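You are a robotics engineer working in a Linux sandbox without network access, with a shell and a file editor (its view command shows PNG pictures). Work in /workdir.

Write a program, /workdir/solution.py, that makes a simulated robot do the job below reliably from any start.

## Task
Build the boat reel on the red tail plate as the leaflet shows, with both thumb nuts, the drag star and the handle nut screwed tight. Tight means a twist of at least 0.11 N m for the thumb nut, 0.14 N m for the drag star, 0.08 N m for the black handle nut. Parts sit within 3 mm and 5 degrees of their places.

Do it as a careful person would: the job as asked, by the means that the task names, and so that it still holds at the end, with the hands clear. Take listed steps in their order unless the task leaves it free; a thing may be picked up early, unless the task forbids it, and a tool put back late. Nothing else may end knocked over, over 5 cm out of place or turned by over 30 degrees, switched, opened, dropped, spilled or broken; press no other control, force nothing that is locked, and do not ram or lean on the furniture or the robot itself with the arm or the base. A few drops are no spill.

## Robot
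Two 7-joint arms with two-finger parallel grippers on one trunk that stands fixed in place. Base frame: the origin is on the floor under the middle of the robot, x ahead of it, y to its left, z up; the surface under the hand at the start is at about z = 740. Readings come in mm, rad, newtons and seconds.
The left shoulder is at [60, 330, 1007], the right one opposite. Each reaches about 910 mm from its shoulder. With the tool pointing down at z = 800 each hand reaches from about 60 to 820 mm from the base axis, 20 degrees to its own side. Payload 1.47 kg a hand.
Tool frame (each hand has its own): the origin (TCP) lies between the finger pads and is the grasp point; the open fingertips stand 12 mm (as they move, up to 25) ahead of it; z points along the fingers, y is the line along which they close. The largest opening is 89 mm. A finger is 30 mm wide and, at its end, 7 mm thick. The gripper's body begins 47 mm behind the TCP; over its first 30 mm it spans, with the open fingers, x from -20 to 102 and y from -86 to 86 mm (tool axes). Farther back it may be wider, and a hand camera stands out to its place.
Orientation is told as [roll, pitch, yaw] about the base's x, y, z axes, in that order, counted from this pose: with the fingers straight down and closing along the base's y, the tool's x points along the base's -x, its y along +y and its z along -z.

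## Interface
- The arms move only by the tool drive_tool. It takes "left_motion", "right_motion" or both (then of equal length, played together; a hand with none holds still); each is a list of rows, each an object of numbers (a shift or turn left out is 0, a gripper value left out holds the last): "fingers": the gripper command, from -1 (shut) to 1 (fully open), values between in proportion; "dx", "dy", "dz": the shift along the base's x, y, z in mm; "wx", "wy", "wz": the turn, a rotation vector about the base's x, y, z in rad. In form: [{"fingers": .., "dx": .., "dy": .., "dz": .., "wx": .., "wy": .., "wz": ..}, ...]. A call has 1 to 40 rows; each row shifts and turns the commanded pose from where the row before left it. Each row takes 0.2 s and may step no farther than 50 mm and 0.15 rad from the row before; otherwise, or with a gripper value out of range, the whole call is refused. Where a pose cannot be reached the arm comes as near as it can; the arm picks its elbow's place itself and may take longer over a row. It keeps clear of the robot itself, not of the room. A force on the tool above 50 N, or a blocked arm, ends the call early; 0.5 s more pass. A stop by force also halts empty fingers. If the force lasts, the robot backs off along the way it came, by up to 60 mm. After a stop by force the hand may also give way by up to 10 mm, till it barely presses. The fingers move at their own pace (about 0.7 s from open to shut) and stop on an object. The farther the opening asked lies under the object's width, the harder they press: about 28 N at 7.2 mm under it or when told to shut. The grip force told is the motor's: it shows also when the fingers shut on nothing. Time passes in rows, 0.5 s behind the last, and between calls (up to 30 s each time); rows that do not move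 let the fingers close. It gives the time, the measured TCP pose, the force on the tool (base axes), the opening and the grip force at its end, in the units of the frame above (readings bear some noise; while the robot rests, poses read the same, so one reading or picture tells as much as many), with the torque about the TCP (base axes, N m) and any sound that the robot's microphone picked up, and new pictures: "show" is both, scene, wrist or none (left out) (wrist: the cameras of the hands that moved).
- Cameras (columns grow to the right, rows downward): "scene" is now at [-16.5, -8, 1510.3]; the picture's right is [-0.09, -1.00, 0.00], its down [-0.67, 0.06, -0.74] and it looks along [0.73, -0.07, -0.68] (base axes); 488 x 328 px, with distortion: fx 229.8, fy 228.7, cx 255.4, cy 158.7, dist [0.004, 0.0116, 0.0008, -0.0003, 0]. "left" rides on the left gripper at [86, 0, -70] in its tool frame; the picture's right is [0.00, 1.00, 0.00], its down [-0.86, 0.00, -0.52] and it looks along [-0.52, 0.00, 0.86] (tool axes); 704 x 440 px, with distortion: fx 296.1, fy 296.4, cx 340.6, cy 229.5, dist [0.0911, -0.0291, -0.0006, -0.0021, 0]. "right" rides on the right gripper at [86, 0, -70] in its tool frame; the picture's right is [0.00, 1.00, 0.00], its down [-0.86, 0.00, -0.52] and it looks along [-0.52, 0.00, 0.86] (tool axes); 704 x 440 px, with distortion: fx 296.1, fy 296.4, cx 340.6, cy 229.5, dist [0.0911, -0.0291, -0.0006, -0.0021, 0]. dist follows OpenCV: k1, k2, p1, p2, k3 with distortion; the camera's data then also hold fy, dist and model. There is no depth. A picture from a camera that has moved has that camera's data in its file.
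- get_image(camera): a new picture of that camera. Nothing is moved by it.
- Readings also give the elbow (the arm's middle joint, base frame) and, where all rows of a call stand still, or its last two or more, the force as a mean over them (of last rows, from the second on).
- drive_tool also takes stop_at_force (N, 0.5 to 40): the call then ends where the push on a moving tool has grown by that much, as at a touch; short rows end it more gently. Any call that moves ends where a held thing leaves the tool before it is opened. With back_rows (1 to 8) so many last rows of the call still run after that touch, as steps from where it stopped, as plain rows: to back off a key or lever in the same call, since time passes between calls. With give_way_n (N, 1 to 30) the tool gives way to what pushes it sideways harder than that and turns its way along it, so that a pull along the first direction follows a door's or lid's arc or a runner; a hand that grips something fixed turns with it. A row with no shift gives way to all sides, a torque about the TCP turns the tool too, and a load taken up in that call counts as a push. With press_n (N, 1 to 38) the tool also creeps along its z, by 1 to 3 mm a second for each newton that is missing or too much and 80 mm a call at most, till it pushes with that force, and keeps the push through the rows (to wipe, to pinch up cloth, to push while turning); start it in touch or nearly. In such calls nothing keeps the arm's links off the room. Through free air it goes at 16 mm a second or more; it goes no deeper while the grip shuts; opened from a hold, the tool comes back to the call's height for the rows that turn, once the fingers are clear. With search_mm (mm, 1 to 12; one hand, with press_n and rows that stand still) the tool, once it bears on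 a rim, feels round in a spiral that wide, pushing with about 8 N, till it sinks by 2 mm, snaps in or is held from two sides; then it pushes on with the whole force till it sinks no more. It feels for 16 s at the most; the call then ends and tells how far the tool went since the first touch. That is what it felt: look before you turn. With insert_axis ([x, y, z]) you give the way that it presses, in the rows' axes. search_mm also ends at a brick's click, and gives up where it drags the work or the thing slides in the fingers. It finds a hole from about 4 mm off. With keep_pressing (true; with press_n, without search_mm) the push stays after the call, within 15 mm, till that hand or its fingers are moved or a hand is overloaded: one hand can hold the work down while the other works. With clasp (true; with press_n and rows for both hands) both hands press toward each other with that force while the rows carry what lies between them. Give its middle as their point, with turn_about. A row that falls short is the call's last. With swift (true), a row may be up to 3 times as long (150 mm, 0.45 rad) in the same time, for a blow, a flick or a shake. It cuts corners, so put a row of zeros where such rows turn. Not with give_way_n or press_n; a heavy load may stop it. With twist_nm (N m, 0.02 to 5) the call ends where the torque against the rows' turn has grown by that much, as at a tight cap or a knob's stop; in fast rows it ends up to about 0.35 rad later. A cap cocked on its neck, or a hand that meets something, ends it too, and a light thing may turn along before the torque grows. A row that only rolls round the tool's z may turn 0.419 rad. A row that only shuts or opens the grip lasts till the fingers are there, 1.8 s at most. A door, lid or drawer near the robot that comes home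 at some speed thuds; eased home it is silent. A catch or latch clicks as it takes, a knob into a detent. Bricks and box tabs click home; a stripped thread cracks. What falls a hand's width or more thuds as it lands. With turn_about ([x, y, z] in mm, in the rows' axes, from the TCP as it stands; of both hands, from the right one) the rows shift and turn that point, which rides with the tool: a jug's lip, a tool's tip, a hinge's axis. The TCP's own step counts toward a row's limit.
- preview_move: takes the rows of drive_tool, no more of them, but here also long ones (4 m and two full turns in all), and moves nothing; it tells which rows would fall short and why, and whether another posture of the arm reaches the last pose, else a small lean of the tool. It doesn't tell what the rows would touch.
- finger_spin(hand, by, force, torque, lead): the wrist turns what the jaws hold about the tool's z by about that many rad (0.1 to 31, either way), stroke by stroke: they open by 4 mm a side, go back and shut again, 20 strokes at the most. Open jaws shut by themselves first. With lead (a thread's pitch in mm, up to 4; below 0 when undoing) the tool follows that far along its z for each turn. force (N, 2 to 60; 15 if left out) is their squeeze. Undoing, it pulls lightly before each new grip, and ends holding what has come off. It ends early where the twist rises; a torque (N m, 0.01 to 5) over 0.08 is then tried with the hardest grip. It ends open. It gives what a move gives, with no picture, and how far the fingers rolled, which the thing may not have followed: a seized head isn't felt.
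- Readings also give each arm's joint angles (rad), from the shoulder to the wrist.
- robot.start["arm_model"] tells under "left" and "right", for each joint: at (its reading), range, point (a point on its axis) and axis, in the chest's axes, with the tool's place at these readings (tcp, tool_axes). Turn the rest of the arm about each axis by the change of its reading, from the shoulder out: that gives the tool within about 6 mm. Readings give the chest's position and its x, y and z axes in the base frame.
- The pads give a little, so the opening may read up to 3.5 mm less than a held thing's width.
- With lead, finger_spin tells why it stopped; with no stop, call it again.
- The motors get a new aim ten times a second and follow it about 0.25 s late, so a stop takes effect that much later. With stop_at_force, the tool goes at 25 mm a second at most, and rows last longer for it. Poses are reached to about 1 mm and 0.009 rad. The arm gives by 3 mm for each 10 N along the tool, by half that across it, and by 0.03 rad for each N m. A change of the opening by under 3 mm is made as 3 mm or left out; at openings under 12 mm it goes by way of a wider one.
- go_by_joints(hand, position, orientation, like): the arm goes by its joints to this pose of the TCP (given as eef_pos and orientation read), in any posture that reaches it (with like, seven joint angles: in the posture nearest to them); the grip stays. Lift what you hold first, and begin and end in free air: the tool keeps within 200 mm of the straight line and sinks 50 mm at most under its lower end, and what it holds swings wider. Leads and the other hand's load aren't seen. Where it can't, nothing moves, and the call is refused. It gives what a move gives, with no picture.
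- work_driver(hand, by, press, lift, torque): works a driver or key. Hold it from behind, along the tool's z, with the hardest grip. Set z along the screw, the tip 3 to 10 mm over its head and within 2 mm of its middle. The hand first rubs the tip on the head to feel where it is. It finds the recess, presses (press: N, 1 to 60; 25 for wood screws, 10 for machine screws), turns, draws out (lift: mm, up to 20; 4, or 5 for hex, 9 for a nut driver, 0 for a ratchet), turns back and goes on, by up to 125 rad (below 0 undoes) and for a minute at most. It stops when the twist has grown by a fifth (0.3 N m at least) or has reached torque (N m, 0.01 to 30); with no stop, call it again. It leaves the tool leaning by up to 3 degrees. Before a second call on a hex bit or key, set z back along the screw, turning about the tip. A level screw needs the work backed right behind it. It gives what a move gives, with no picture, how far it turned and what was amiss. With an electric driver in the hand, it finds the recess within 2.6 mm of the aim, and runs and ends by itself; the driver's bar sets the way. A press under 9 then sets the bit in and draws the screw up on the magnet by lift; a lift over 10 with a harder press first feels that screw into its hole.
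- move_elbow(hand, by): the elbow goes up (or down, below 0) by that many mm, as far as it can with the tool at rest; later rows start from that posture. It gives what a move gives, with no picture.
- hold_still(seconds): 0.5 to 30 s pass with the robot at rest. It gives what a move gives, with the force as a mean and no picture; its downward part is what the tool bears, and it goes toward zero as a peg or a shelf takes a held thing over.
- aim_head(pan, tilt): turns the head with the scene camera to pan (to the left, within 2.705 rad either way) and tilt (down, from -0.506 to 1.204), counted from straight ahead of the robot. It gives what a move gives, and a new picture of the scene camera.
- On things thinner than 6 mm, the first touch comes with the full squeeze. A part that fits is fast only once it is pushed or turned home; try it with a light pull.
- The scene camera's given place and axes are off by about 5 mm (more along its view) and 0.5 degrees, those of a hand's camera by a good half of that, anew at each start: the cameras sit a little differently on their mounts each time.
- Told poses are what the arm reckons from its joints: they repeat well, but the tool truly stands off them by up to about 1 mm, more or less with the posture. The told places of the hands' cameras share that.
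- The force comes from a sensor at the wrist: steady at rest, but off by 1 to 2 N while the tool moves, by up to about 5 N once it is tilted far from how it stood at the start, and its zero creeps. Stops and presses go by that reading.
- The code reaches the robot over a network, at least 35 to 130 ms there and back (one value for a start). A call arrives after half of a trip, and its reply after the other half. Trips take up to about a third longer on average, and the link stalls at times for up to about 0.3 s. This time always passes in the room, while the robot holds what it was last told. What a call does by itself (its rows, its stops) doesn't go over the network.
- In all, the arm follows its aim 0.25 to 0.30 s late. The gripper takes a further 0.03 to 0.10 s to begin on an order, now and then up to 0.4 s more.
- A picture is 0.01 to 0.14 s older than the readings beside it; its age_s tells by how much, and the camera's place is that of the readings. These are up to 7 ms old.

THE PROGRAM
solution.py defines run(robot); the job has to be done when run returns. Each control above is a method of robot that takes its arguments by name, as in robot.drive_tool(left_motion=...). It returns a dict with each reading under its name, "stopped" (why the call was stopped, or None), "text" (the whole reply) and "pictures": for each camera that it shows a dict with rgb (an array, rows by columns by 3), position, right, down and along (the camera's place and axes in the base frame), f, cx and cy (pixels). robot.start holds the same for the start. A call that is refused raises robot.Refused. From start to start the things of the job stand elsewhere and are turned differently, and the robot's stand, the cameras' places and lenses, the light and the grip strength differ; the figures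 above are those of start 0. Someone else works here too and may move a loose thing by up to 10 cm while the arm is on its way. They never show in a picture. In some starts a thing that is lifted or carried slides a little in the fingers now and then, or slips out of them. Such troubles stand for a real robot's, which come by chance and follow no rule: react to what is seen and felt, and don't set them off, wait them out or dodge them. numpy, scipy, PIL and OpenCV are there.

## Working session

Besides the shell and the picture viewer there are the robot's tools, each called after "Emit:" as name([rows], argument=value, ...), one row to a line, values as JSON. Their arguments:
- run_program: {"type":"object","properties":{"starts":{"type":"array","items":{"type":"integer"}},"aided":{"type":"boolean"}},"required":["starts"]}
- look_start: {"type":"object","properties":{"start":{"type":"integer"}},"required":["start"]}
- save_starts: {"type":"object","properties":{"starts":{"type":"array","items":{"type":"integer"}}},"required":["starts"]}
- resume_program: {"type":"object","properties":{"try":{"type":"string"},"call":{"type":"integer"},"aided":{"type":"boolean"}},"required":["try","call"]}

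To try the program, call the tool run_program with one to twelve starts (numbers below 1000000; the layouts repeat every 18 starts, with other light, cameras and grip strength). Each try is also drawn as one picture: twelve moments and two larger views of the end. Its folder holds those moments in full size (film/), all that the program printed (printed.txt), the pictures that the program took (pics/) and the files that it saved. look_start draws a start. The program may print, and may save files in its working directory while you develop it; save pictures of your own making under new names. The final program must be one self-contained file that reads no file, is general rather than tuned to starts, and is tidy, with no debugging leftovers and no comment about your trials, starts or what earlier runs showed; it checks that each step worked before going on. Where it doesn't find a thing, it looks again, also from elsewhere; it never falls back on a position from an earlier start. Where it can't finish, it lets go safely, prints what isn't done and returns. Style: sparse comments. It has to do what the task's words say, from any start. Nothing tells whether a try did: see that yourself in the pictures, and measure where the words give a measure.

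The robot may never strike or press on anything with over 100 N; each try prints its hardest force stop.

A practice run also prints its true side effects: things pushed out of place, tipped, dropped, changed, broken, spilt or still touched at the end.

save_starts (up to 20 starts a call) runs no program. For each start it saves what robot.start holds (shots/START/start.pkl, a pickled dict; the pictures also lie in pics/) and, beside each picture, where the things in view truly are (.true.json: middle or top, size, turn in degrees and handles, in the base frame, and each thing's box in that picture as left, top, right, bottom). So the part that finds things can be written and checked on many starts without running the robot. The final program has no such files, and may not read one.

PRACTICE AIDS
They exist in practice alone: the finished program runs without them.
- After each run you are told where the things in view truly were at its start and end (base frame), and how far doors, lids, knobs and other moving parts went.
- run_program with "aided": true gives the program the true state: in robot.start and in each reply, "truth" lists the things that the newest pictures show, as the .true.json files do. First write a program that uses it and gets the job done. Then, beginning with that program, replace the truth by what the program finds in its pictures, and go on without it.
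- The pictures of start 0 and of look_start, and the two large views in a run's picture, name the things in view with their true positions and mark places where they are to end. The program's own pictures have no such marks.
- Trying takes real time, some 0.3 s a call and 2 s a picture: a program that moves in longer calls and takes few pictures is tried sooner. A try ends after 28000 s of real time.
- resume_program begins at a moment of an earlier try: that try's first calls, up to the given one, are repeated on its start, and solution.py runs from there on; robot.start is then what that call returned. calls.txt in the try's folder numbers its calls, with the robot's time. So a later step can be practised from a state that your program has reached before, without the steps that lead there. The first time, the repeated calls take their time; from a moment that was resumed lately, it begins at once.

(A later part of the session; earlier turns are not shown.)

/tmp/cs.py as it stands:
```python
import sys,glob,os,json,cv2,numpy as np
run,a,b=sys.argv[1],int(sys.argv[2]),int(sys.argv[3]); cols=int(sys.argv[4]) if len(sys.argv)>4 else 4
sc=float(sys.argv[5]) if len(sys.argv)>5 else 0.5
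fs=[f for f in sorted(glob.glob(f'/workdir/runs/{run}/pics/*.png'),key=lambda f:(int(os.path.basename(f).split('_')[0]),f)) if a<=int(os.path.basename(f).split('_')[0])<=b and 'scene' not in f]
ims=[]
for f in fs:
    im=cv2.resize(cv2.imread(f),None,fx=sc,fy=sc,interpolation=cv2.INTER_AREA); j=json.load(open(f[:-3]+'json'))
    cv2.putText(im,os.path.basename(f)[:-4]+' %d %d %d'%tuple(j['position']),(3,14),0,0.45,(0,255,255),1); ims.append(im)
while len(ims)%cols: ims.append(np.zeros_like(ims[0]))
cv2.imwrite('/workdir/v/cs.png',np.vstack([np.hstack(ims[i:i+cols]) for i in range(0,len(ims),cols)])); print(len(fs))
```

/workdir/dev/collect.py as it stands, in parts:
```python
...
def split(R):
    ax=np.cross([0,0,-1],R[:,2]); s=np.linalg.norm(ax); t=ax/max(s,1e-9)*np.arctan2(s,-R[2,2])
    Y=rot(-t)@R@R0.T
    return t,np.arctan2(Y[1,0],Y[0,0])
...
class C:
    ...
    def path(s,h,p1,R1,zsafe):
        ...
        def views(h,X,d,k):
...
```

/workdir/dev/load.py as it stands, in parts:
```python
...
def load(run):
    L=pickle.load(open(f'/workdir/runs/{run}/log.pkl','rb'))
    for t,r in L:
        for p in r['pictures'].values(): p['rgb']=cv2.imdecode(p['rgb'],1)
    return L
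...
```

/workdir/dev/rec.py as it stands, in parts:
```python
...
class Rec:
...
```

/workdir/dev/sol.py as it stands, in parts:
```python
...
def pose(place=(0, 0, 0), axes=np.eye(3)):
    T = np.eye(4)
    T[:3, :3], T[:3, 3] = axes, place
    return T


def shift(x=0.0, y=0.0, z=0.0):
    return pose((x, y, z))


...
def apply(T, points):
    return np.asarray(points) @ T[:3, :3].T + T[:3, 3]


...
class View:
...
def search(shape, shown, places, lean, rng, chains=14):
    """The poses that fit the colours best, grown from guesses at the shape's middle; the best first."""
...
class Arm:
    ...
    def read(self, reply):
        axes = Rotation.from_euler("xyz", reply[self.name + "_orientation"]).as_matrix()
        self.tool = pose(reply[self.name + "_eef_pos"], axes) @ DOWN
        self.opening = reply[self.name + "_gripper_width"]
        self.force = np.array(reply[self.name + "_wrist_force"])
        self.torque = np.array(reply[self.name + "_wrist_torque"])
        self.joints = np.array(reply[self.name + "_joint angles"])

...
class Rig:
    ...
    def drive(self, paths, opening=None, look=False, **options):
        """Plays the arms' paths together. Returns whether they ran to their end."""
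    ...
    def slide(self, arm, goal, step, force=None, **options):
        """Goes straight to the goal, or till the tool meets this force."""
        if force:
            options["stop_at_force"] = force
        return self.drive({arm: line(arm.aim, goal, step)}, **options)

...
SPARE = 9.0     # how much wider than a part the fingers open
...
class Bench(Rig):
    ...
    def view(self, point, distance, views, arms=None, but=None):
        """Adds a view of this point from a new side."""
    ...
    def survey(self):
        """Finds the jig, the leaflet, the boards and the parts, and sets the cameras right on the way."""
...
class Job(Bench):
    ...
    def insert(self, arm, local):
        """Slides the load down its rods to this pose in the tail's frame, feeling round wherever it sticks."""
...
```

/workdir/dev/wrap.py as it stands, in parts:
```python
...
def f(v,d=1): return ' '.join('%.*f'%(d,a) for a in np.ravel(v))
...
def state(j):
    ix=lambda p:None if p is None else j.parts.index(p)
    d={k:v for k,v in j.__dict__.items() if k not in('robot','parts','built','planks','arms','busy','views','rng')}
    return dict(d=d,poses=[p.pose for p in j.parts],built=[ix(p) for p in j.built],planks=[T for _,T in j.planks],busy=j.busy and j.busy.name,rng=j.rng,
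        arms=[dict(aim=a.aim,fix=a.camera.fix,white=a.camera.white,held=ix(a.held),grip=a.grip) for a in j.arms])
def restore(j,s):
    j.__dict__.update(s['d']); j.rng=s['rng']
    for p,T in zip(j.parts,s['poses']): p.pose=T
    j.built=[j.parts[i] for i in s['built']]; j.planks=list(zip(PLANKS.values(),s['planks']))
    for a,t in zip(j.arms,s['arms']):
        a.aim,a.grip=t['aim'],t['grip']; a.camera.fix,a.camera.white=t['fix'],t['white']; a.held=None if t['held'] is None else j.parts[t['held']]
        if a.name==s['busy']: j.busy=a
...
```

```bash
cd /workdir && python3 - <<'E'
import glob,re
for r in sorted(glob.glob('runs/02[2-6]_start*/log.txt'))+sorted(glob.glob('runs/019_start*/log.txt')):
    L=open(r).read().split('\n')
    for i,l in enumerate(L):
        if l.startswith('# CAUGHT'):
            j=next(k for k in range(i,len(L)) if L[k].startswith('# BITES'))
            calls=[x for x in L[:i] if not x.startswith('#')][-6:]
            after=[x for x in L[i:j] if not x.startswith('#')]
            F=lambda x:[float(v) for v in re.search(r'F\[([^]]*)\]',x).group(1).split()]
            Z=lambda x:float(re.search(r'[lr]\[([^|]*)\|',x).group(1).split()[2])
            free=F(calls[1]); name=calls[0].split()[2]
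            peck=[x for x in L[:i] if x.startswith('# peck')][-1].split()[2]
            nxt=[x for x in L[j:j+400] if x.startswith(('# SCREWED','# HEIGHT'))][:1]
            print(r[5:17],name[:6],peck,l[9:],'push %.1f %.1f'%(F(calls[3])[1]-free[1],free[1]-F(calls[4])[1]),'| dF',*['%.1f@%.1f'%(F(x)[2]-free[2],Z(x)-Z(calls[2])) for x in after],L[j][8:13],nxt[0][2:15] if nxt else '')
E
```

```text
022_start54/ thumb_ h4.7 True h4.8 push 1.4 3.4 | dF 0.2@0.6 True  SCREWED True 
022_start54/ thumb_ h6.5 False h6.6 push -0.1 0.0 | dF 2.6@0.3 0.1@1.8 -0.1@1.9 False SCREWED True 
022_start54/ thumb_ h4.5 True h4.9 push 1.4 2.7 | dF 1.6@-0.3 True  SCREWED True 
022_start54/ handle h7.1 True h7.5 push 2.0 2.7 | dF -0.5@-0.1 True  SCREWED True 
022_start55/ thumb_ h6.6 False h7.2 push 0.3 -0.4 | dF -0.8@-2.1 -3.3@-2.1 -0.5@-2.1 True  SCREWED True 
022_start55/ thumb_ h6.3 True h6.6 push 2.2 1.5 | dF -2.4@-2.1 True  SCREWED True 
022_start55/ handle h8.3 False h8.0 push 0.1 0.1 | dF -1.3@-1.3 -4.4@-1.4 -1.0@-1.4 True  SCREWED True 
022_start56/ thumb_ h3.5 True h3.6 push 2.9 3.5 | dF 1.3@-0.2 True  SCREWED True 
022_start56/ thumb_ h6.3 False h6.9 push 0.1 0.0 | dF 2.3@0.1 -0.2@2.0 0.0@1.5 False SCREWED True 
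022_start56/ thumb_ h6.4 False h6.8 push -0.1 0.2 | dF 2.8@-0.6 0.1@1.3 0.1@1.5 False SCREWED True 
022_start56/ thumb_ h3.6 False h4.5 push 1.1 2.5 | dF 2.6@0.6 -0.9@0.8 -0.3@2.6 False SCREWED True 
022_start56/ thumb_ h6.8 False h7.4 push -0.3 0.2 | dF 2.7@0.2 -0.1@1.6 -0.1@1.6 False SCREWED True 
022_start56/ thumb_ h3.7 True h3.9 push 1.5 2.9 | dF 0.7@-0.3 True  SCREWED True 
022_start56/ handle h6.5 True h6.3 push 1.4 3.5 | dF 2.2@-0.5 True  SCREWED True 
022_start57/ thumb_ h5.9 True h6.2 push 2.5 1.5 | dF 1.3@0.2 True  SCREWED True 
022_start57/ thumb_ h6.6 True h6.5 push 1.7 1.9 | dF 2.4@-0.5 True  SCREWED True 
022_start57/ handle h8.7 True h8.7 push 1.7 2.2 | dF 1.3@0.1 True  SCREWED True 
022_start58/ thumb_ h6.4 False h4.9 push 0.0 0.0 | dF -0.8@-1.6 -3.3@-1.6 -1.1@-1.6 True  SCREWED True 
022_start58/ thumb_ h6.5 True h4.9 push 1.9 2.3 | dF 1.3@-1.0 True  SCREWED True 
022_start58/ handle h7.2 True h7.7 push 2.6 2.5 | dF 1.4@-0.2 True  SCREWED False
022_start59/ thumb_ h6.1 False h6.4 push 1.0 1.1 | dF -2.4@-1.6 -4.2@-1.3 -1.1@-1.6 True  SCREWED True 
022_start59/ thumb_ h4.7 False h5.0 push 1.2 3.2 | dF 2.1@-0.3 -2.0@0.5 0.4@0.2 True  SCREWED False
022_start61/ thumb_ h4.0 True h4.3 push 1.6 3.9 | dF 1.9@0.1 True  SCREWED True 
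022_start61/ thumb_ h6.2 False h7.3 push 0.3 0.1 | dF 3.3@1.1 0.5@2.6 0.4@2.1 False SCREWED True 
022_start61/ thumb_ h6.5 False h7.5 push -0.1 0.4 | dF -0.1@-1.6 0.0@0.7 0.1@0.6 False SCREWED True 
022_start61/ thumb_ h7.2 False h7.1 push -0.8 0.7 | dF 3.0@-0.2 0.2@1.8 0.1@1.8 False SCREWED True 
022_start61/ thumb_ h6.9 False h7.1 push 0.3 -0.3 | dF 1.9@-0.8 0.1@1.8 0.1@1.5 False SCREWED True 
022_start61/ thumb_ h3.9 True h3.9 push 2.1 2.5 | dF 1.9@-0.2 True  SCREWED True 
022_start61/ handle h6.3 True h6.3 push 2.8 2.4 | dF 2.8@-0.2 True  SCREWED True 
022_start63/ thumb_ h4.6 True h4.5 push 3.2 2.5 | dF 2.6@-0.1 True  SCREWED True 
022_start63/ thumb_ h6.6 False h7.5 push 0.0 1.5 | dF 2.6@-0.3 0.0@1.6 0.0@2.0 False 
022_start63/ thumb_ h6.3 False h6.8 push -0.2 0.2 | dF -1.6@-1.9 0.0@2.0 0.0@0.9 False 
022_start63/ thumb_ h7.5 False h7.7 push -0.3 0.0 | dF 0.1@-1.6 0.2@0.6 0.0@0.2 False 
022_start63/ thumb_ h7.3 False h7.6 push 0.0 -0.1 | dF 2.5@0.0 -0.3@0.8 0.1@1.7 False 
022_start63/ thumb_ h4.2 True h4.3 push 2.3 2.1 | dF 2.2@-0.3 True  SCREWED False
022_start71/ thumb_ h7.3 False h8.5 push 0.0 1.5 | dF 3.3@1.6 1.2@2.5 0.4@2.9 False SCREWED True 
022_start71/ thumb_ h7.3 False h7.4 push 2.3 0.7 | dF 0.4@1.2 -0.8@1.7 0.6@2.1 False SCREWED True 
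022_start71/ thumb_ h6.6 True h6.6 push 3.2 2.6 | dF 1.6@-0.2 True  SCREWED True 
022_start71/ thumb_ h6.0 True h6.4 push 2.5 2.6 | dF 2.0@-0.1 True  SCREWED True 
022_start71/ handle h8.1 False h9.5 push 0.3 0.5 | dF 0.0@0.1 -4.1@0.1 -1.4@0.1 True  SCREWED True 
024_start59/ thumb_ h4.2 True h4.1 push 2.2 3.1 | dF 2.2@-0.4 True  SCREWED True 
024_start59/ thumb_ h4.0 True h4.2 push 2.2 3.4 | dF 2.7@0.0 True  SCREWED True 
024_start59/ handle h6.6 False h9.3 push -0.5 -0.4 | dF 1.4@1.1 -0.8@1.4 -0.5@1.9 False SCREWED True 
024_start59/ handle h10.1 False h10.0 push -0.1 0.1 | dF -3.6@-2.3 -5.3@-2.2 -1.8@-2.5 True  SCREWED True 
024_start68/ thumb_ h4.9 True h4.9 push 2.6 2.5 | dF 4.1@-0.8 True  SCREWED True 
024_start68/ thumb_ h6.5 False h6.3 push 0.0 2.0 | dF -0.3@-0.9 -0.4@1.3 -0.3@0.5 False SCREWED True 
024_start68/ thumb_ h6.5 False h7.9 push -0.1 -0.1 | dF 3.2@0.9 -0.4@2.7 0.2@2.4 False SCREWED True 
024_start68/ thumb_ h5.1 False h5.8 push 0.7 1.8 | dF -1.1@-0.5 -4.3@-0.3 -1.3@-0.6 True  SCREWED True 
024_start68/ handle h7.3 True h7.3 push 2.4 2.7 | dF 2.2@-0.2 True  SCREWED True 
026_start76/ thumb_ h5.2 False h6.3 push 0.7 2.8 | dF -0.8@-0.4 -2.4@-0.3 -0.7@-0.4 True  SCREWED True 
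026_start76/ thumb_ h5.0 False h5.2 push 1.1 2.2 | dF 1.3@-0.2 -1.2@0.0 -3.1@0.1 False SCREWED True 
026_start76/ thumb_ h6.3 False h7.7 push 0.9 1.9 | dF 3.8@0.6 -0.3@0.7 1.5@2.4 False SCREWED True 
026_start76/ thumb_ h7.0 False h7.9 push 1.1 2.3 | dF 3.1@-0.1 -0.5@1.2 -0.3@1.4 False SCREWED True 
026_start76/ thumb_ h6.2 True h6.6 push 1.6 2.3 | dF 9.3@0.1 True  SCREWED True 
026_start76/ handle h7.4 True h7.3 push 2.7 2.8 | dF 2.4@-0.4 True  SCREWED True 
026_start78/ thumb_ h3.8 True h3.8 push 2.9 2.5 | dF 1.5@-0.2 True  SCREWED True 
026_start78/ thumb_ h6.1 False h6.1 push 0.1 -0.3 | dF 1.8@0.3 -0.1@1.1 0.0@2.1 False SCREWED True 
026_start78/ thumb_ h3.6 True h4.8 push 1.4 3.5 | dF 0.4@0.0 True  SCREWED True 
026_start78/ handle h6.1 True h6.6 push 2.0 2.2 | dF 0.8@0.2 True  SCREWED True 
026_start80/ thumb_ h4.1 True h4.1 push 2.5 1.9 | dF 2.4@-0.2 True  SCREWED True 
026_start80/ thumb_ h6.6 False h7.3 push -0.1 0.1 | dF 2.4@-0.5 -0.1@1.1 -0.2@1.5 False SCREWED True 
026_start80/ thumb_ h3.9 True h4.4 push 1.3 3.4 | dF 2.6@0.1 True  SCREWED True 
026_start80/ handle h6.7 False h7.0 push 0.9 2.9 | dF 4.2@-0.1 -3.1@0.0 -0.5@-0.1 True  SCREWED True 
026_start81/ thumb_ h4.7 True h4.7 push 2.0 2.7 | dF 1.9@-0.4 True  SCREWED True 
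026_start81/ thumb_ h5.0 False h5.4 push 1.2 2.9 | dF 1.3@-0.4 -3.6@-0.3 -1.5@-0.2 True  SCREWED True 
026_start81/ handle h6.9 True h6.8 push 2.3 2.7 | dF 4.3@-0.3 True  SCREWED True 
026_start82/ thumb_ h4.9 True h4.6 push 2.0 3.1 | dF 2.2@-0.4 True  SCREWED True 
026_start82/ thumb_ h4.6 True h5.0 push 1.3 2.1 | dF 2.8@0.1 True  SCREWED True 
026_start82/ handle h6.8 True h7.0 push 2.9 2.2 | dF 0.5@0.0 True  SCREWED True 
026_start83/ thumb_ h5.7 False h6.8 push 0.1 1.3 | dF -1.8@-1.0 -3.6@-0.9 -1.4@-1.1 True  SCREWED True 
026_start83/ thumb_ h6.4 False h8.1 push -0.4 2.2 | dF 3.6@0.9 -0.1@2.4 0.0@3.1 False SCREWED True 
026_start83/ thumb_ h4.9 False h4.9 push 1.1 2.4 | dF 3.0@-0.2 -3.3@0.0 -0.8@-0.1 True  SCREWED True 
026_start83/ handle h7.3 True h7.6 push 2.4 2.1 | dF 1.7@0.0 True  SCREWED True 
026_start84/ thumb_ h3.9 True h4.4 push 2.7 1.4 | dF 0.0@-0.2 True  SCREWED True 
026_start84/ thumb_ h5.0 True h6.6 push 2.7 1.6 | dF 0.5@-0.1 True  SCREWED True 
026_start84/ handle h6.6 True h6.9 push 2.7 2.4 | dF 1.3@-0.1 True  SCREWED True 
026_start85/ thumb_ h5.1 True h5.2 push 2.5 3.2 | dF 2.7@-0.1 True  SCREWED True 
026_start85/ thumb_ h6.6 False h6.6 push 2.0 0.1 | dF -1.7@-1.6 -4.5@-1.2 -1.7@-1.6 True  SCREWED True 
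026_start85/ handle h6.9 True h7.0 push 1.6 2.6 | dF 2.0@-0.3 True  SCREWED True 
026_start87/ thumb_ h5.8 True h5.8 push 2.4 2.6 | dF 1.9@-0.2 True  SCREWED True 
026_start87/ thumb_ h5.0 False h7.1 push 1.0 2.8 | dF 0.2@0.1 -1.8@0.4 0.7@0.3 True  SCREWED True 
026_start87/ handle h7.0 False h9.8 push 2.9 0.8 | dF 1.3@0.1 -1.3@0.5 1.0@0.2 True  SCREWED True 
026_start88/ thumb_ h5.9 False h6.0 push 0.1 1.5 | dF -1.7@-1.5 -4.7@-1.4 -1.5@-1.5 True  SCREWED True 
026_start88/ thumb_ h6.9 False h8.1 push 0.2 0.0 | dF 0.1@0.0 0.1@1.7 0.4@2.3 False SCREWED True 
026_start88/ thumb_ h4.4 True h5.5 push 1.3 3.5 | dF 0.7@-0.4 True  SCREWED True 
026_start88/ handle h7.3 False h7.5 push 0.3 2.8 | dF 0.6@-0.3 -1.5@0.0 1.0@-0.1 True  SCREWED True 
019_start19/ thumb_ h5.8 True 2.0 2.1 h6.0 push 2.0 2.1 | dF 1.4@-0.2 True  SCREWED True 
019_start19/ thumb_ h5.6 True 2.6 3.0 h5.4 push 2.6 3.0 | dF 2.9@-0.4 True  SCREWED True 
019_start19/ handle h7.8 True 3.3 2.3 h7.8 push 3.3 2.3 | dF 1.0@-0.4 True  SCREWED True 
019_start24/ thumb_ h5.8 True 3.4 1.4 h5.9 push 3.4 1.4 | dF 2.1@-0.4 True  SCREWED True 
019_start24/ thumb_ h6.2 False 0.1 -0.3 h7.0 push 0.1 -0.3 | dF 3.4@0.0 0.1@2.2 0.2@2.4 False SCREWED True 
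019_start24/ thumb_ h6.3 False 0.6 -0.2 h7.4 push 0.6 -0.2 | dF 2.4@0.4 0.0@1.5 0.1@2.1 False SCREWED True 
019_start24/ thumb_ h4.2 False 0.7 1.3 h6.1 push 0.7 1.3 | dF -0.2@0.2 -2.9@1.4 0.3@0.8 True  SCREWED True 
019_start24/ handle h6.2 True 2.4 2.4 h6.5 push 2.4 2.4 | dF 0.6@-0.1 True  SCREWED True 
019_start28/ thumb_ h4.7 True 2.6 2.4 h4.7 push 2.6 2.4 | dF 2.5@-0.2 True  SCREWED True 
019_start28/ thumb_ h4.6 True 1.5 1.4 h5.1 push 1.5 1.4 | dF -0.6@0.0 True  SCREWED True 
019_start28/ handle h6.9 True 2.5 2.6 h7.0 push 2.5 2.6 | dF 2.5@-0.1 True  SCREWED True 
019_start29/ thumb_ h5.2 True 2.2 2.5 h5.3 push 2.2 2.5 | dF 2.7@-0.2 True  SCREWED True 
019_start29/ thumb_ h5.1 True 1.3 2.7 h5.3 push 1.3 2.7 | dF 1.8@-0.3 True  SCREWED True 
019_start29/ handle h8.8 True 1.5 3.0 h9.0 push 1.5 3.0 | dF 1.0@0.2 True  SCREWED True 
019_start30/ thumb_ h4.0 True 2.0 3.9 h4.2 push 2.0 3.9 | dF 0.7@-0.2 True  SCREWED True 
019_start30/ thumb_ h6.2 False 1.2 1.5 h6.2 push 1.2 1.5 | dF -2.7@-2.2 -4.5@-2.0 -1.3@-2.1 True  SCREWED True 
019_start30/ handle h6.6 True 1.5 2.6 h6.9 push 1.5 2.6 | dF 1.1@-0.2 True  SCREWED True 
019_start31/ thumb_ h4.8 True 1.7 1.4 h5.5 push 1.7 1.4 | dF 0.9@0.2 True  SCREWED True 
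019_start31/ thumb_ h4.8 False 0.8 3.2 h5.9 push 0.8 3.2 | dF 0.3@0.0 -3.9@0.3 -1.2@0.4 True  SCREWED True 
019_start31/ handle h7.2 True 1.3 2.6 h7.7 push 1.3 2.6 | dF 0.3@0.7 True  SCREWED True 
019_start33/ thumb_ h7.5 False 0.1 -0.2 h7.5 push 0.1 -0.2 | dF 1.5@-1.1 0.0@1.5 -0.2@1.0 False SCREWED True 
019_start33/ thumb_ h4.2 True 1.3 2.2 h4.5 push 1.3 2.2 | dF 2.3@0.0 True  SCREWED True 
019_start33/ thumb_ h5.7 False 0.1 3.4 h4.0 push 0.1 3.4 | dF 0.5@-1.8 -2.3@-1.2 -0.9@-1.6 True  SCREWED True 
019_start33/ handle h6.4 True 1.8 2.5 h6.4 push 1.8 2.5 | dF 1.9@-0.3 True  SCREWED True 
019_start34/ thumb_ h5.7 False 2.4 0.9 h5.9 push 2.4 0.9 | dF 2.2@-0.3 -2.5@-0.2 -0.8@-0.2 True  SCREWED True 
019_start34/ thumb_ h5.3 True 2.7 2.4 h6.1 push 2.7 2.4 | dF 2.6@-0.1 True  SCREWED True 
019_start34/ handle h7.5 True 2.6 1.6 h7.7 push 2.6 1.6 | dF 1.7@0.0 True  SCREWED True 
019_start43/ thumb_ h4.9 True 2.5 2.1 h4.9 push 2.5 2.1 | dF 1.7@-0.2 True  SCREWED True 
019_start43/ thumb_ h4.7 False 2.1 1.2 h5.3 push 2.1 1.2 | dF 2.9@0.3 -2.7@1.0 0.6@0.9 True  SCREWED True 
019_start43/ handle h7.3 True 2.8 2.5 h7.5 push 2.8 2.5 | dF 1.4@-0.2 True  SCREWED True 
019_start44/ thumb_ h7.4 False -0.0 0.2 h7.5 push 0.0 0.2 | dF -0.2@-1.1 -0.2@1.6 -0.2@1.5 False SCREWED True 
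019_start44/ thumb_ h4.6 True 2.6 3.1 h4.5 push 2.6 3.1 | dF 1.7@-0.5 True  SCREWED True 
019_start44/ thumb_ h7.1 False 0.1 -0.1 h7.7 push 0.1 -0.1 | dF -0.1@-1.0 -0.2@1.3 0.0@1.2 False SCREWED True 
019_start44/ thumb_ h4.2 True 1.9 4.0 h4.2 push 1.9 4.0 | dF 4.2@-0.4 True  SCREWED True 
019_start44/ handle h7.7 True 2.6 2.4 h7.9 push 2.6 2.4 | dF 1.5@-0.6 True  SCREWED True 
```

```bash
cd /workdir && cp solution.py dev/sol_027.py && cat > dev/recon.py <<'E'
"""Rebuilds a Job checkpoint from the pictures of a tidy run: recon.py RUN BUILT CALL"""
import sys,glob,os,json,pickle; sys.path.insert(0,'/workdir/dev')
import wrap as W
from sol import *
class Note:
    def note(s,*a): print(*a)
W.R=Note()
class Fake: start=pickle.load(open('/workdir/shots/0/start.pkl','rb'))
MOUNT=None
def pics(run):
    fs=[f for f in glob.glob(f'/workdir/runs/{run}/pics/*.png') if 'scene' not in f]
    return sorted(fs,key=lambda f:(int(os.path.basename(f).split('_')[0]),f))
def view_of(j,f,opening):
    p=json.load(open(f[:-3]+'json')); p['rgb']=cv2.imread(f)[...,::-1].copy()
    arm=j.arms['right' in os.path.basename(f)]
    s=Fake.start['pictures'][arm.name]; cam=lambda p:pose(p['position'],np.array([p['right'],p['down'],p['along']]).T)
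    a=Arm(arm.name,Fake.start) if not hasattr(arm,'t0') else None
    if a: arm.t0=a.tool
    return View(arm.camera,p,cam(p)@inv(cam(s))@arm.t0,opening)
def recon(run):
    j=Job(Fake()); fs=pics(run)[2:]; it=iter(fs)
    j.unwind=lambda a:None; j.clear_hands=lambda:None
    j.sweep=lambda rows,aside=0:[view_of(j,next(it),13) for _ in range(6*len(rows))]
    j.view=lambda point,d,views,*a,**k:views.append(view_of(j,next(it),89))
    j.survey()
    for k in('unwind','clear_hands','sweep','view'): del j.__dict__[k]
    return j
if __name__=='__main__':
    run,n,call=sys.argv[1],int(sys.argv[2]),int(sys.argv[3])
    j=recon(run)
    for p in j.parts[:n]: p.pose=j.tail@p.seat; j.built.append(p)
    for a in j.arms: a.aim=a.home
    pickle.dump(W.state(j),open(f'/workdir/runs/{run}/ck{call}.pkl','wb'))
E
time python3 dev/recon.py 027_start95 14 617
```

```text
# SURVEY 21s [589.6 -49.5 752.2] y1.2 -0.4 1.4 1.1 -4.1 11.3 -6.8 -1.0 -3.2 -2.2 0.7 -3.0 17.9 -26.0 -5.4
#    spool [488.8 334.3 769.3] t14 y-155
#    foot [478.7 202.8 762.0] t0 y131
#    pillar [693.1 87.2 773.8] t0 y43
#    pillar [488.7 142.9 761.9] t0 y93
#    bridge plate [656.9 268.5 797.4] t0 y1
#    pinion [690.9 -23.0 746.0] t0 y-150
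#    main gear [742.9 13.9 744.0] t0 y-22
#    drag washer [544.4 -189.6 753.5] t0 y-125
#    spacer [604.3 -445.2 756.3] t41 y59
#    side cover [628.6 -216.2 767.0] t0 y92
#    thumb nut [433.7 -190.9 749.3] t82 y28
#    thumb nut [674.4 -471.7 744.8] t0 y-43
#    drag star [702.5 -324.3 756.5] t0 y166
#    crank [648.3 -395.9 768.8] t0 y1
#    handle nut [500.5 -376.9 747.4] t0 y-19
real	0m22.268s
user	0m21.563s
sys	0m0.304s
```

```bash
cd /workdir && grep -h "# SURVEY" runs/02[246]_start*/log.txt | cut -c1-170; cat > solution.py <<'E'
import sys; sys.path.insert(0,'/workdir/dev')
import wrap as W, sol, pickle
from sol import *
from rec import Rec
def run(robot):
    R=W.R=Rec(robot,617)
    R.note(robot.start['text'])
    R.start={**robot.start,'pictures':pickle.load(open('/workdir/shots/0/start.pkl','rb'))['pictures']}
    j=Job(R); W.restore(j,pickle.load(open('/workdir/runs/027_start95/ck617.pkl','rb')))
    a=j.busy=j.arms[1]; a.aim=a.tool; p=j.parts[-1]; p.pose=None
    j.drive({a:[a.aim]*3},look=True)
    j.slide(a,shift(z=-2)@a.aim,1,look=True)
    j.drive({a:[a.aim]},p.width+SPARE,look=True)
    j.slide(a,shift(z=18)@a.aim,6,look=True)
    j.drive({a:[a.aim]*3})
    views=[]
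    for k in range(6): j.view(apply(j.tail,(0,0,60)),170,views)
    pickle.dump(W.state(j),open('ck%d.pkl'%R.n,'wb'))
E
```

```text
# SURVEY 25s [689.0 50.2 752.3] y0.1 1.9 1.5 -0.4 -4.5 -0.7 1.7 1.8 2.5 -2.5 0.2 -4.9 -0.0 3.1 -8.5
# SURVEY 24s [590.7 -49.9 752.8] y-0.2 1.6 0.3 -0.8 -2.1 4.4 1.9 2.4 2.5 0.7 -3.0 -2.0 2.2 2.9 -1.6
# SURVEY 25s [640.4 1.2 753.1] y-0.2 2.4 0.5 4.7 -1.6 -1.0 1.1 2.1 -0.6 1.3 0.7 -3.8 1.8 -1.3 -0.2
# SURVEY 24s [690.1 0.1 751.2] y-0.2 -1.3 -0.6 0.5 1.8 2.1 -1.6 -0.4 -4.5 -0.8 2.6 -3.2 18.5 5.1 15.3
# SURVEY 24s [640.3 0.0 752.2] y-0.1 0.7 -0.3 0.5 -1.0 -4.3 3.0 -6.8 -2.4 1.6 5.4 2.0 1.6 4.4 6.6
# SURVEY 24s [589.3 -49.4 752.6] y0.3 2.8 -1.4 -0.1 -5.1 2.3 2.9 -2.5 2.0 -1.4 2.5 -3.9 5.2 -8.9 -0.2
# SURVEY 25s [640.6 -99.3 753.1] y-0.0 -2.5 -1.5 3.6 -6.0 7.7 7.4 -3.1 -0.2 2.7 1.2 1.8 -1.6 3.0 5.4
# SURVEY 23s [690.1 -49.8 752.7] y0.0 0.5 0.6 4.7 -5.2 1.1 1.6 -0.2 -1.5 0.4 1.0 -4.8 5.3 1.0 -0.8
# SURVEY 25s [589.8 -50.5 751.4] y0.1 0.4 -0.7 -3.6 -2.6 -0.2 -7.6 -12.6 -0.3 1.0 2.4 -2.1 4.0 -8.0 -4.8
# SURVEY 25s [589.5 -49.9 751.4] y0.1 0.7 -0.2 1.7 -3.7 3.3 -0.1 -10.2 -2.5 -1.6 -0.9 0.7 -0.2 -1.7 -1.1
# SURVEY 19s [589.6 -49.6 752.7] y-0.0 TRUE 590 -50 y0 z752 3.4 -1.7 -1.5 -5.5 -0.8 2.6 2.4 2.4 -2.0 3.2 -6.6 1.6 -3.4 -1.4
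# SURVEY 18s [589.6 -50.7 752.1] y0.0 TRUE 590 -50 y0 z752 0.5 -0.2 -4.2 -3.4 -1.4 -3.7 -10.2 -0.3 1.7 2.1 -1.1 3.4 -7.0 -7.2
# SURVEY 23s [640.2 -0.6 752.0] y-0.3 2.0 -2.7 3.3 -4.2 -3.9 1.2 -0.4 -0.6 -2.1 -5.9 -6.2 -4.5 7.8 -7.5
# SURVEY 24s [640.0 -0.3 753.4] y-0.2 0.8 2.5 1.3 -4.5 -3.8 4.2 -1.9 -0.4 1.4 2.4 -1.8 -2.4 6.3 -5.5
# SURVEY 23s [589.8 100.8 752.6] y0.1 0.8 0.5 1.5 -3.3 1.1 3.3 -2.6 -3.3 0.4 -4.3 3.0 6.3 -5.9 -9.0
# SURVEY 22s [690.0 -49.2 752.4] y-0.2 1.3 2.1 -1.2 -7.4 0.8 1.5 1.8 0.5 -2.0 0.5 -1.8 3.7 5.0 0.4
# SURVEY 23s [590.2 -49.0 752.6] y-0.1 0.6 0.2 0.3 -0.7 -1.6 -0.1 -2.4 1.2 -0.4 4.9 -6.2 -2.1 3.3 2.6
# SURVEY 23s [590.4 -49.8 752.4] y0.6 -0.6 -1.1 0.7 -4.3 7.0 -9.5 -2.7 1.5 -1.9 -2.1 -7.3 10.7 -7.6 -2.9
# SURVEY 23s [640.8 -100.5 752.7] y0.3 -0.4 1.8 -2.6 1.0 6.1 -4.9 1.9 1.7 0.7 4.4 -3.7 4.2 -4.9 -3.4
# SURVEY 24s [590.4 -50.1 752.5] y-0.2 -0.7 -0.6 -4.6 2.4 -3.0 2.6 -9.2 1.2 1.0 2.3 -9.9 -6.3 1.4 2.4
# SURVEY 23s [640.0 100.0 752.7] y0.1 -1.4 -0.5 7.4 -0.4 4.2 -0.2 -0.7 -0.2 0.9 1.0 -6.0 -0.5 2.1 -1.2
# SURVEY 23s [590.6 100.6 752.5] y-0.3 -0.1 1.7 2.2 0.5 -1.9 5.4 4.3 -2.3 -0.0 -2.9 0.2 -4.8 -1.3 -12.0
```

Emit:
resume_program(try="027_start95", call=617)

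```text
start 95: the program ran to its end; ended at 1388 s after 15 calls; force stops 0; side effects: none; picture: runs/028_start95/film.png
truly, at the start (base frame, mm): yellow spool middle [489.0, 335.0, 768.0], turned -134.0 degrees; frame pillar middle [488.0, 144.0, 762.0], turned -88.0 degrees; frame pillar middle [695.0, 87.0, 774.0], turned -76.0 degrees; reel foot middle [479.0, 203.0, 762.0], turned 41.0 degrees; bridge plate middle [656.0, 270.0, 794.0], turned -90.0 degrees; steel pinion middle [691.0, -23.0, 746.0], turned 121.0 degrees; brass main gear middle [744.0, 14.0, 744.0], turned -65.0 degrees; black drag washer middle [542.0, -190.0, 760.0], turned -90.0 degrees; brass spacer middle [599.0, -444.0, 755.0], turned 98.0 degrees; red side cover middle [629.0, -217.0, 767.0], turned 1.0 degrees; crank handle middle [645.0, -395.0, 769.0], turned -90.0 degrees; thumb nut middle [430.0, -191.0, 745.0], turned 89.0 degrees; thumb nut middle [669.0, -469.0, 745.0], turned 21.0 degrees; drag star middle [704.0, -324.0, 756.0], turned 21.0 degrees; black handle nut middle [498.0, -376.0, 748.0], turned -54.0 degrees; tail plate middle [590.0, -56.0, 797.0], turned -90.0 degrees
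truly, at the end (base frame, mm): reel foot middle [591.0, -13.0, 788.0], turned -91.0 degrees; red side cover middle [591.0, -50.0, 829.0], turned -91.0 degrees; crank handle middle [579.0, -73.0, 876.0], turned -91.0 degrees; thumb nut middle [630.0, -51.0, 839.0], turned 58.0 degrees; thumb nut middle [552.0, -49.0, 839.0], turned 2.0 degrees; drag star middle [590.0, -71.0, 851.0], turned 113.0 degrees; black handle nut middle [591.0, -73.0, 884.0], turned -64.0 degrees; tail plate middle [591.0, -56.0, 797.0], turned -91.0 degrees; reel jig middle [590.0, -50.0, 751.0], turned -90.0 degrees; frame board middle [610.0, 195.0, 758.0], turned -90.0 degrees; drive board middle [617.0, -301.0, 751.0], turned -91.0 degrees; leaflet middle [903.0, -53.0, 873.0], turned -94.0 degrees
```

```bash
cd /workdir; cat runs/028_start95/log.txt | cut -c1-220; ls runs/028_start95 runs/028_start95/pics; python3 /tmp/cs.py 028_start95 0 9999 4 0.5
```

```text
t: 1339.0
left_eef_pos: [539.2, 460.2, 979.2]
left_orientation: [-0.005, 0.0, -3.138]
left_wrist_force: [0.1, -0.3, -0.4]
left_wrist_torque: [0.04, -0.03, -0.01]
left_gripper_width: 88.7
left_gripper_force: 0.0
left_joint angles: [0.216, 0.091, -0.497, 1.911, 0.042, 1.148, -0.293]
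left_elbow: [135.8, 339.1, 1295.2]
right_eef_pos: [585.6, -69.3, 911.7]
right_orientation: [0.0, 0.0, 2.859]
right_wrist_force: [0.3, 0.1, 2.1]
right_wrist_torque: [0.33, -0.3, 0.04]
right_gripper_width: 17.7
right_gripper_force: 27.8
right_joint angles: [0.438, 0.438, 0.028, 1.62, -0.014, 1.084, 0.752]
right_elbow: [215.2, -256.0, 1250.2]
right joints allow a turn about the tool's z of: [2.443, -4.363]
chest position: [0.1, 0.1, 1007.1]
chest axes: [[1.0, 0.0, 0.0], [0.0, 1.0, 0.0], [0.0, 0.0, 1.0]]
head pan, tilt: [0.016, 0.894]
618 1340.2    r[585.6 -69.3 911.7|0.002 0.000 2.859] F[0.1 0.3 2.3] M[0.30 -0.32 0.03] w17.7 g28 
619 1341.5    r[585.2 -69.3 910.8|0.000 0.000 2.859] F[0.0 0.3 2.6] M[0.29 -0.31 0.04] w17.3 g28 
620 1342.6    r[585.0 -69.5 909.8|0.000 0.000 2.859] F[-1.9 -1.4 0.8] M[0.23 -0.24 0.02] w27.2 g0 
621 1344.1    r[585.0 -69.2 928.2|0.000 0.001 2.859] F[-1.7 -1.4 0.9] M[0.23 -0.24 0.02] w27.2 g0 
622 1345.4    r[584.9 -69.3 927.8|0.000 0.001 2.859] F[-2.0 -1.3 1.1] M[0.22 -0.28 0.02] w27.2 g0 
623 1351.0   {'swift': True} r[538.8 -459.8 980.3|-0.002 0.000 3.140] F[-1.7 -1.4 1.1] M[0.23 -0.22 0.02] w27.2 g0 
624 1355.0   {'swift': True} r[539.8 -460.0 980.5|-0.002 0.000 3.140] F[-1.7 -1.2 1.1] M[0.19 -0.22 0.02] w27.2 g0 
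625 1359.0   {'swift': True} r[539.9 -460.1 979.3|-0.002 -0.002 3.140] F[-1.7 -1.1 1.0] M[0.18 -0.23 0.02] w27.2 g0 
# GO FAILED [534 -50 898 ln39 sp443 ro1.0] -0.04 0.09 -0.24 1.90 0.02 1.15 -0.28
626 1363.3   {'swift': True} r[575.8 40.7 904.1|0.405 -0.244 -1.976] F[-1.5 -0.8 1.3] M[0.19 -0.12 0.14] w88.7 g0 
627 1367.0   {'swift': True} r[649.4 -92.5 867.5|-0.665 -0.155 -2.913] F[-1.8 -1.9 0.7] M[0.19 -0.22 -0.21] w88.7 g0 
628 1372.5   {'swift': True} r[527.7 -35.8 867.0|0.167 -0.696 -0.974] F[-1.8 -0.7 1.3] M[0.20 -0.09 0.19] w88.7 g0 
629 1376.8   {'swift': True} r[540.2 -460.4 981.1|-0.003 -0.002 -3.141] F[-1.9 -1.0 1.1] M[0.18 -0.25 0.01] w88.7 g0 
630 1380.0   {'swift': True} l[549.9 -92.9 919.9|0.037 -0.544 0.415] F[0.0 -0.3 0.0] M[0.05 -0.04 0.02] w88.7 g0 
631 1385.6   {'swift': True} l[613.1 31.0 842.6|0.670 -0.365 2.990] F[-0.1 -0.6 -1.4] M[-0.05 0.03 -0.03] w88.7 g0 
632 1388.4   {'swift': True} l[534.1 10.7 901.6|0.244 0.138 2.546] F[0.1 -0.3 -0.5] M[0.02 -0.01 0.00] w88.7 g0 
runs/028_start95:
calls.txt
ck632.pkl
film
film.png
log.pkl
log.txt
pics
printed.txt
solution.py

runs/028_start95/pics:
674_right.json
674_right.png
675_right.json
675_right.png
676_right.json
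676_right.png
677_right.json
677_right.png
682_right.json
682_right.png
683_right.json
683_right.png
684_right.json
684_right.png
686_left.json
686_left.png
687_left.json
687_left.png
688_left.json
688_left.png
10
```

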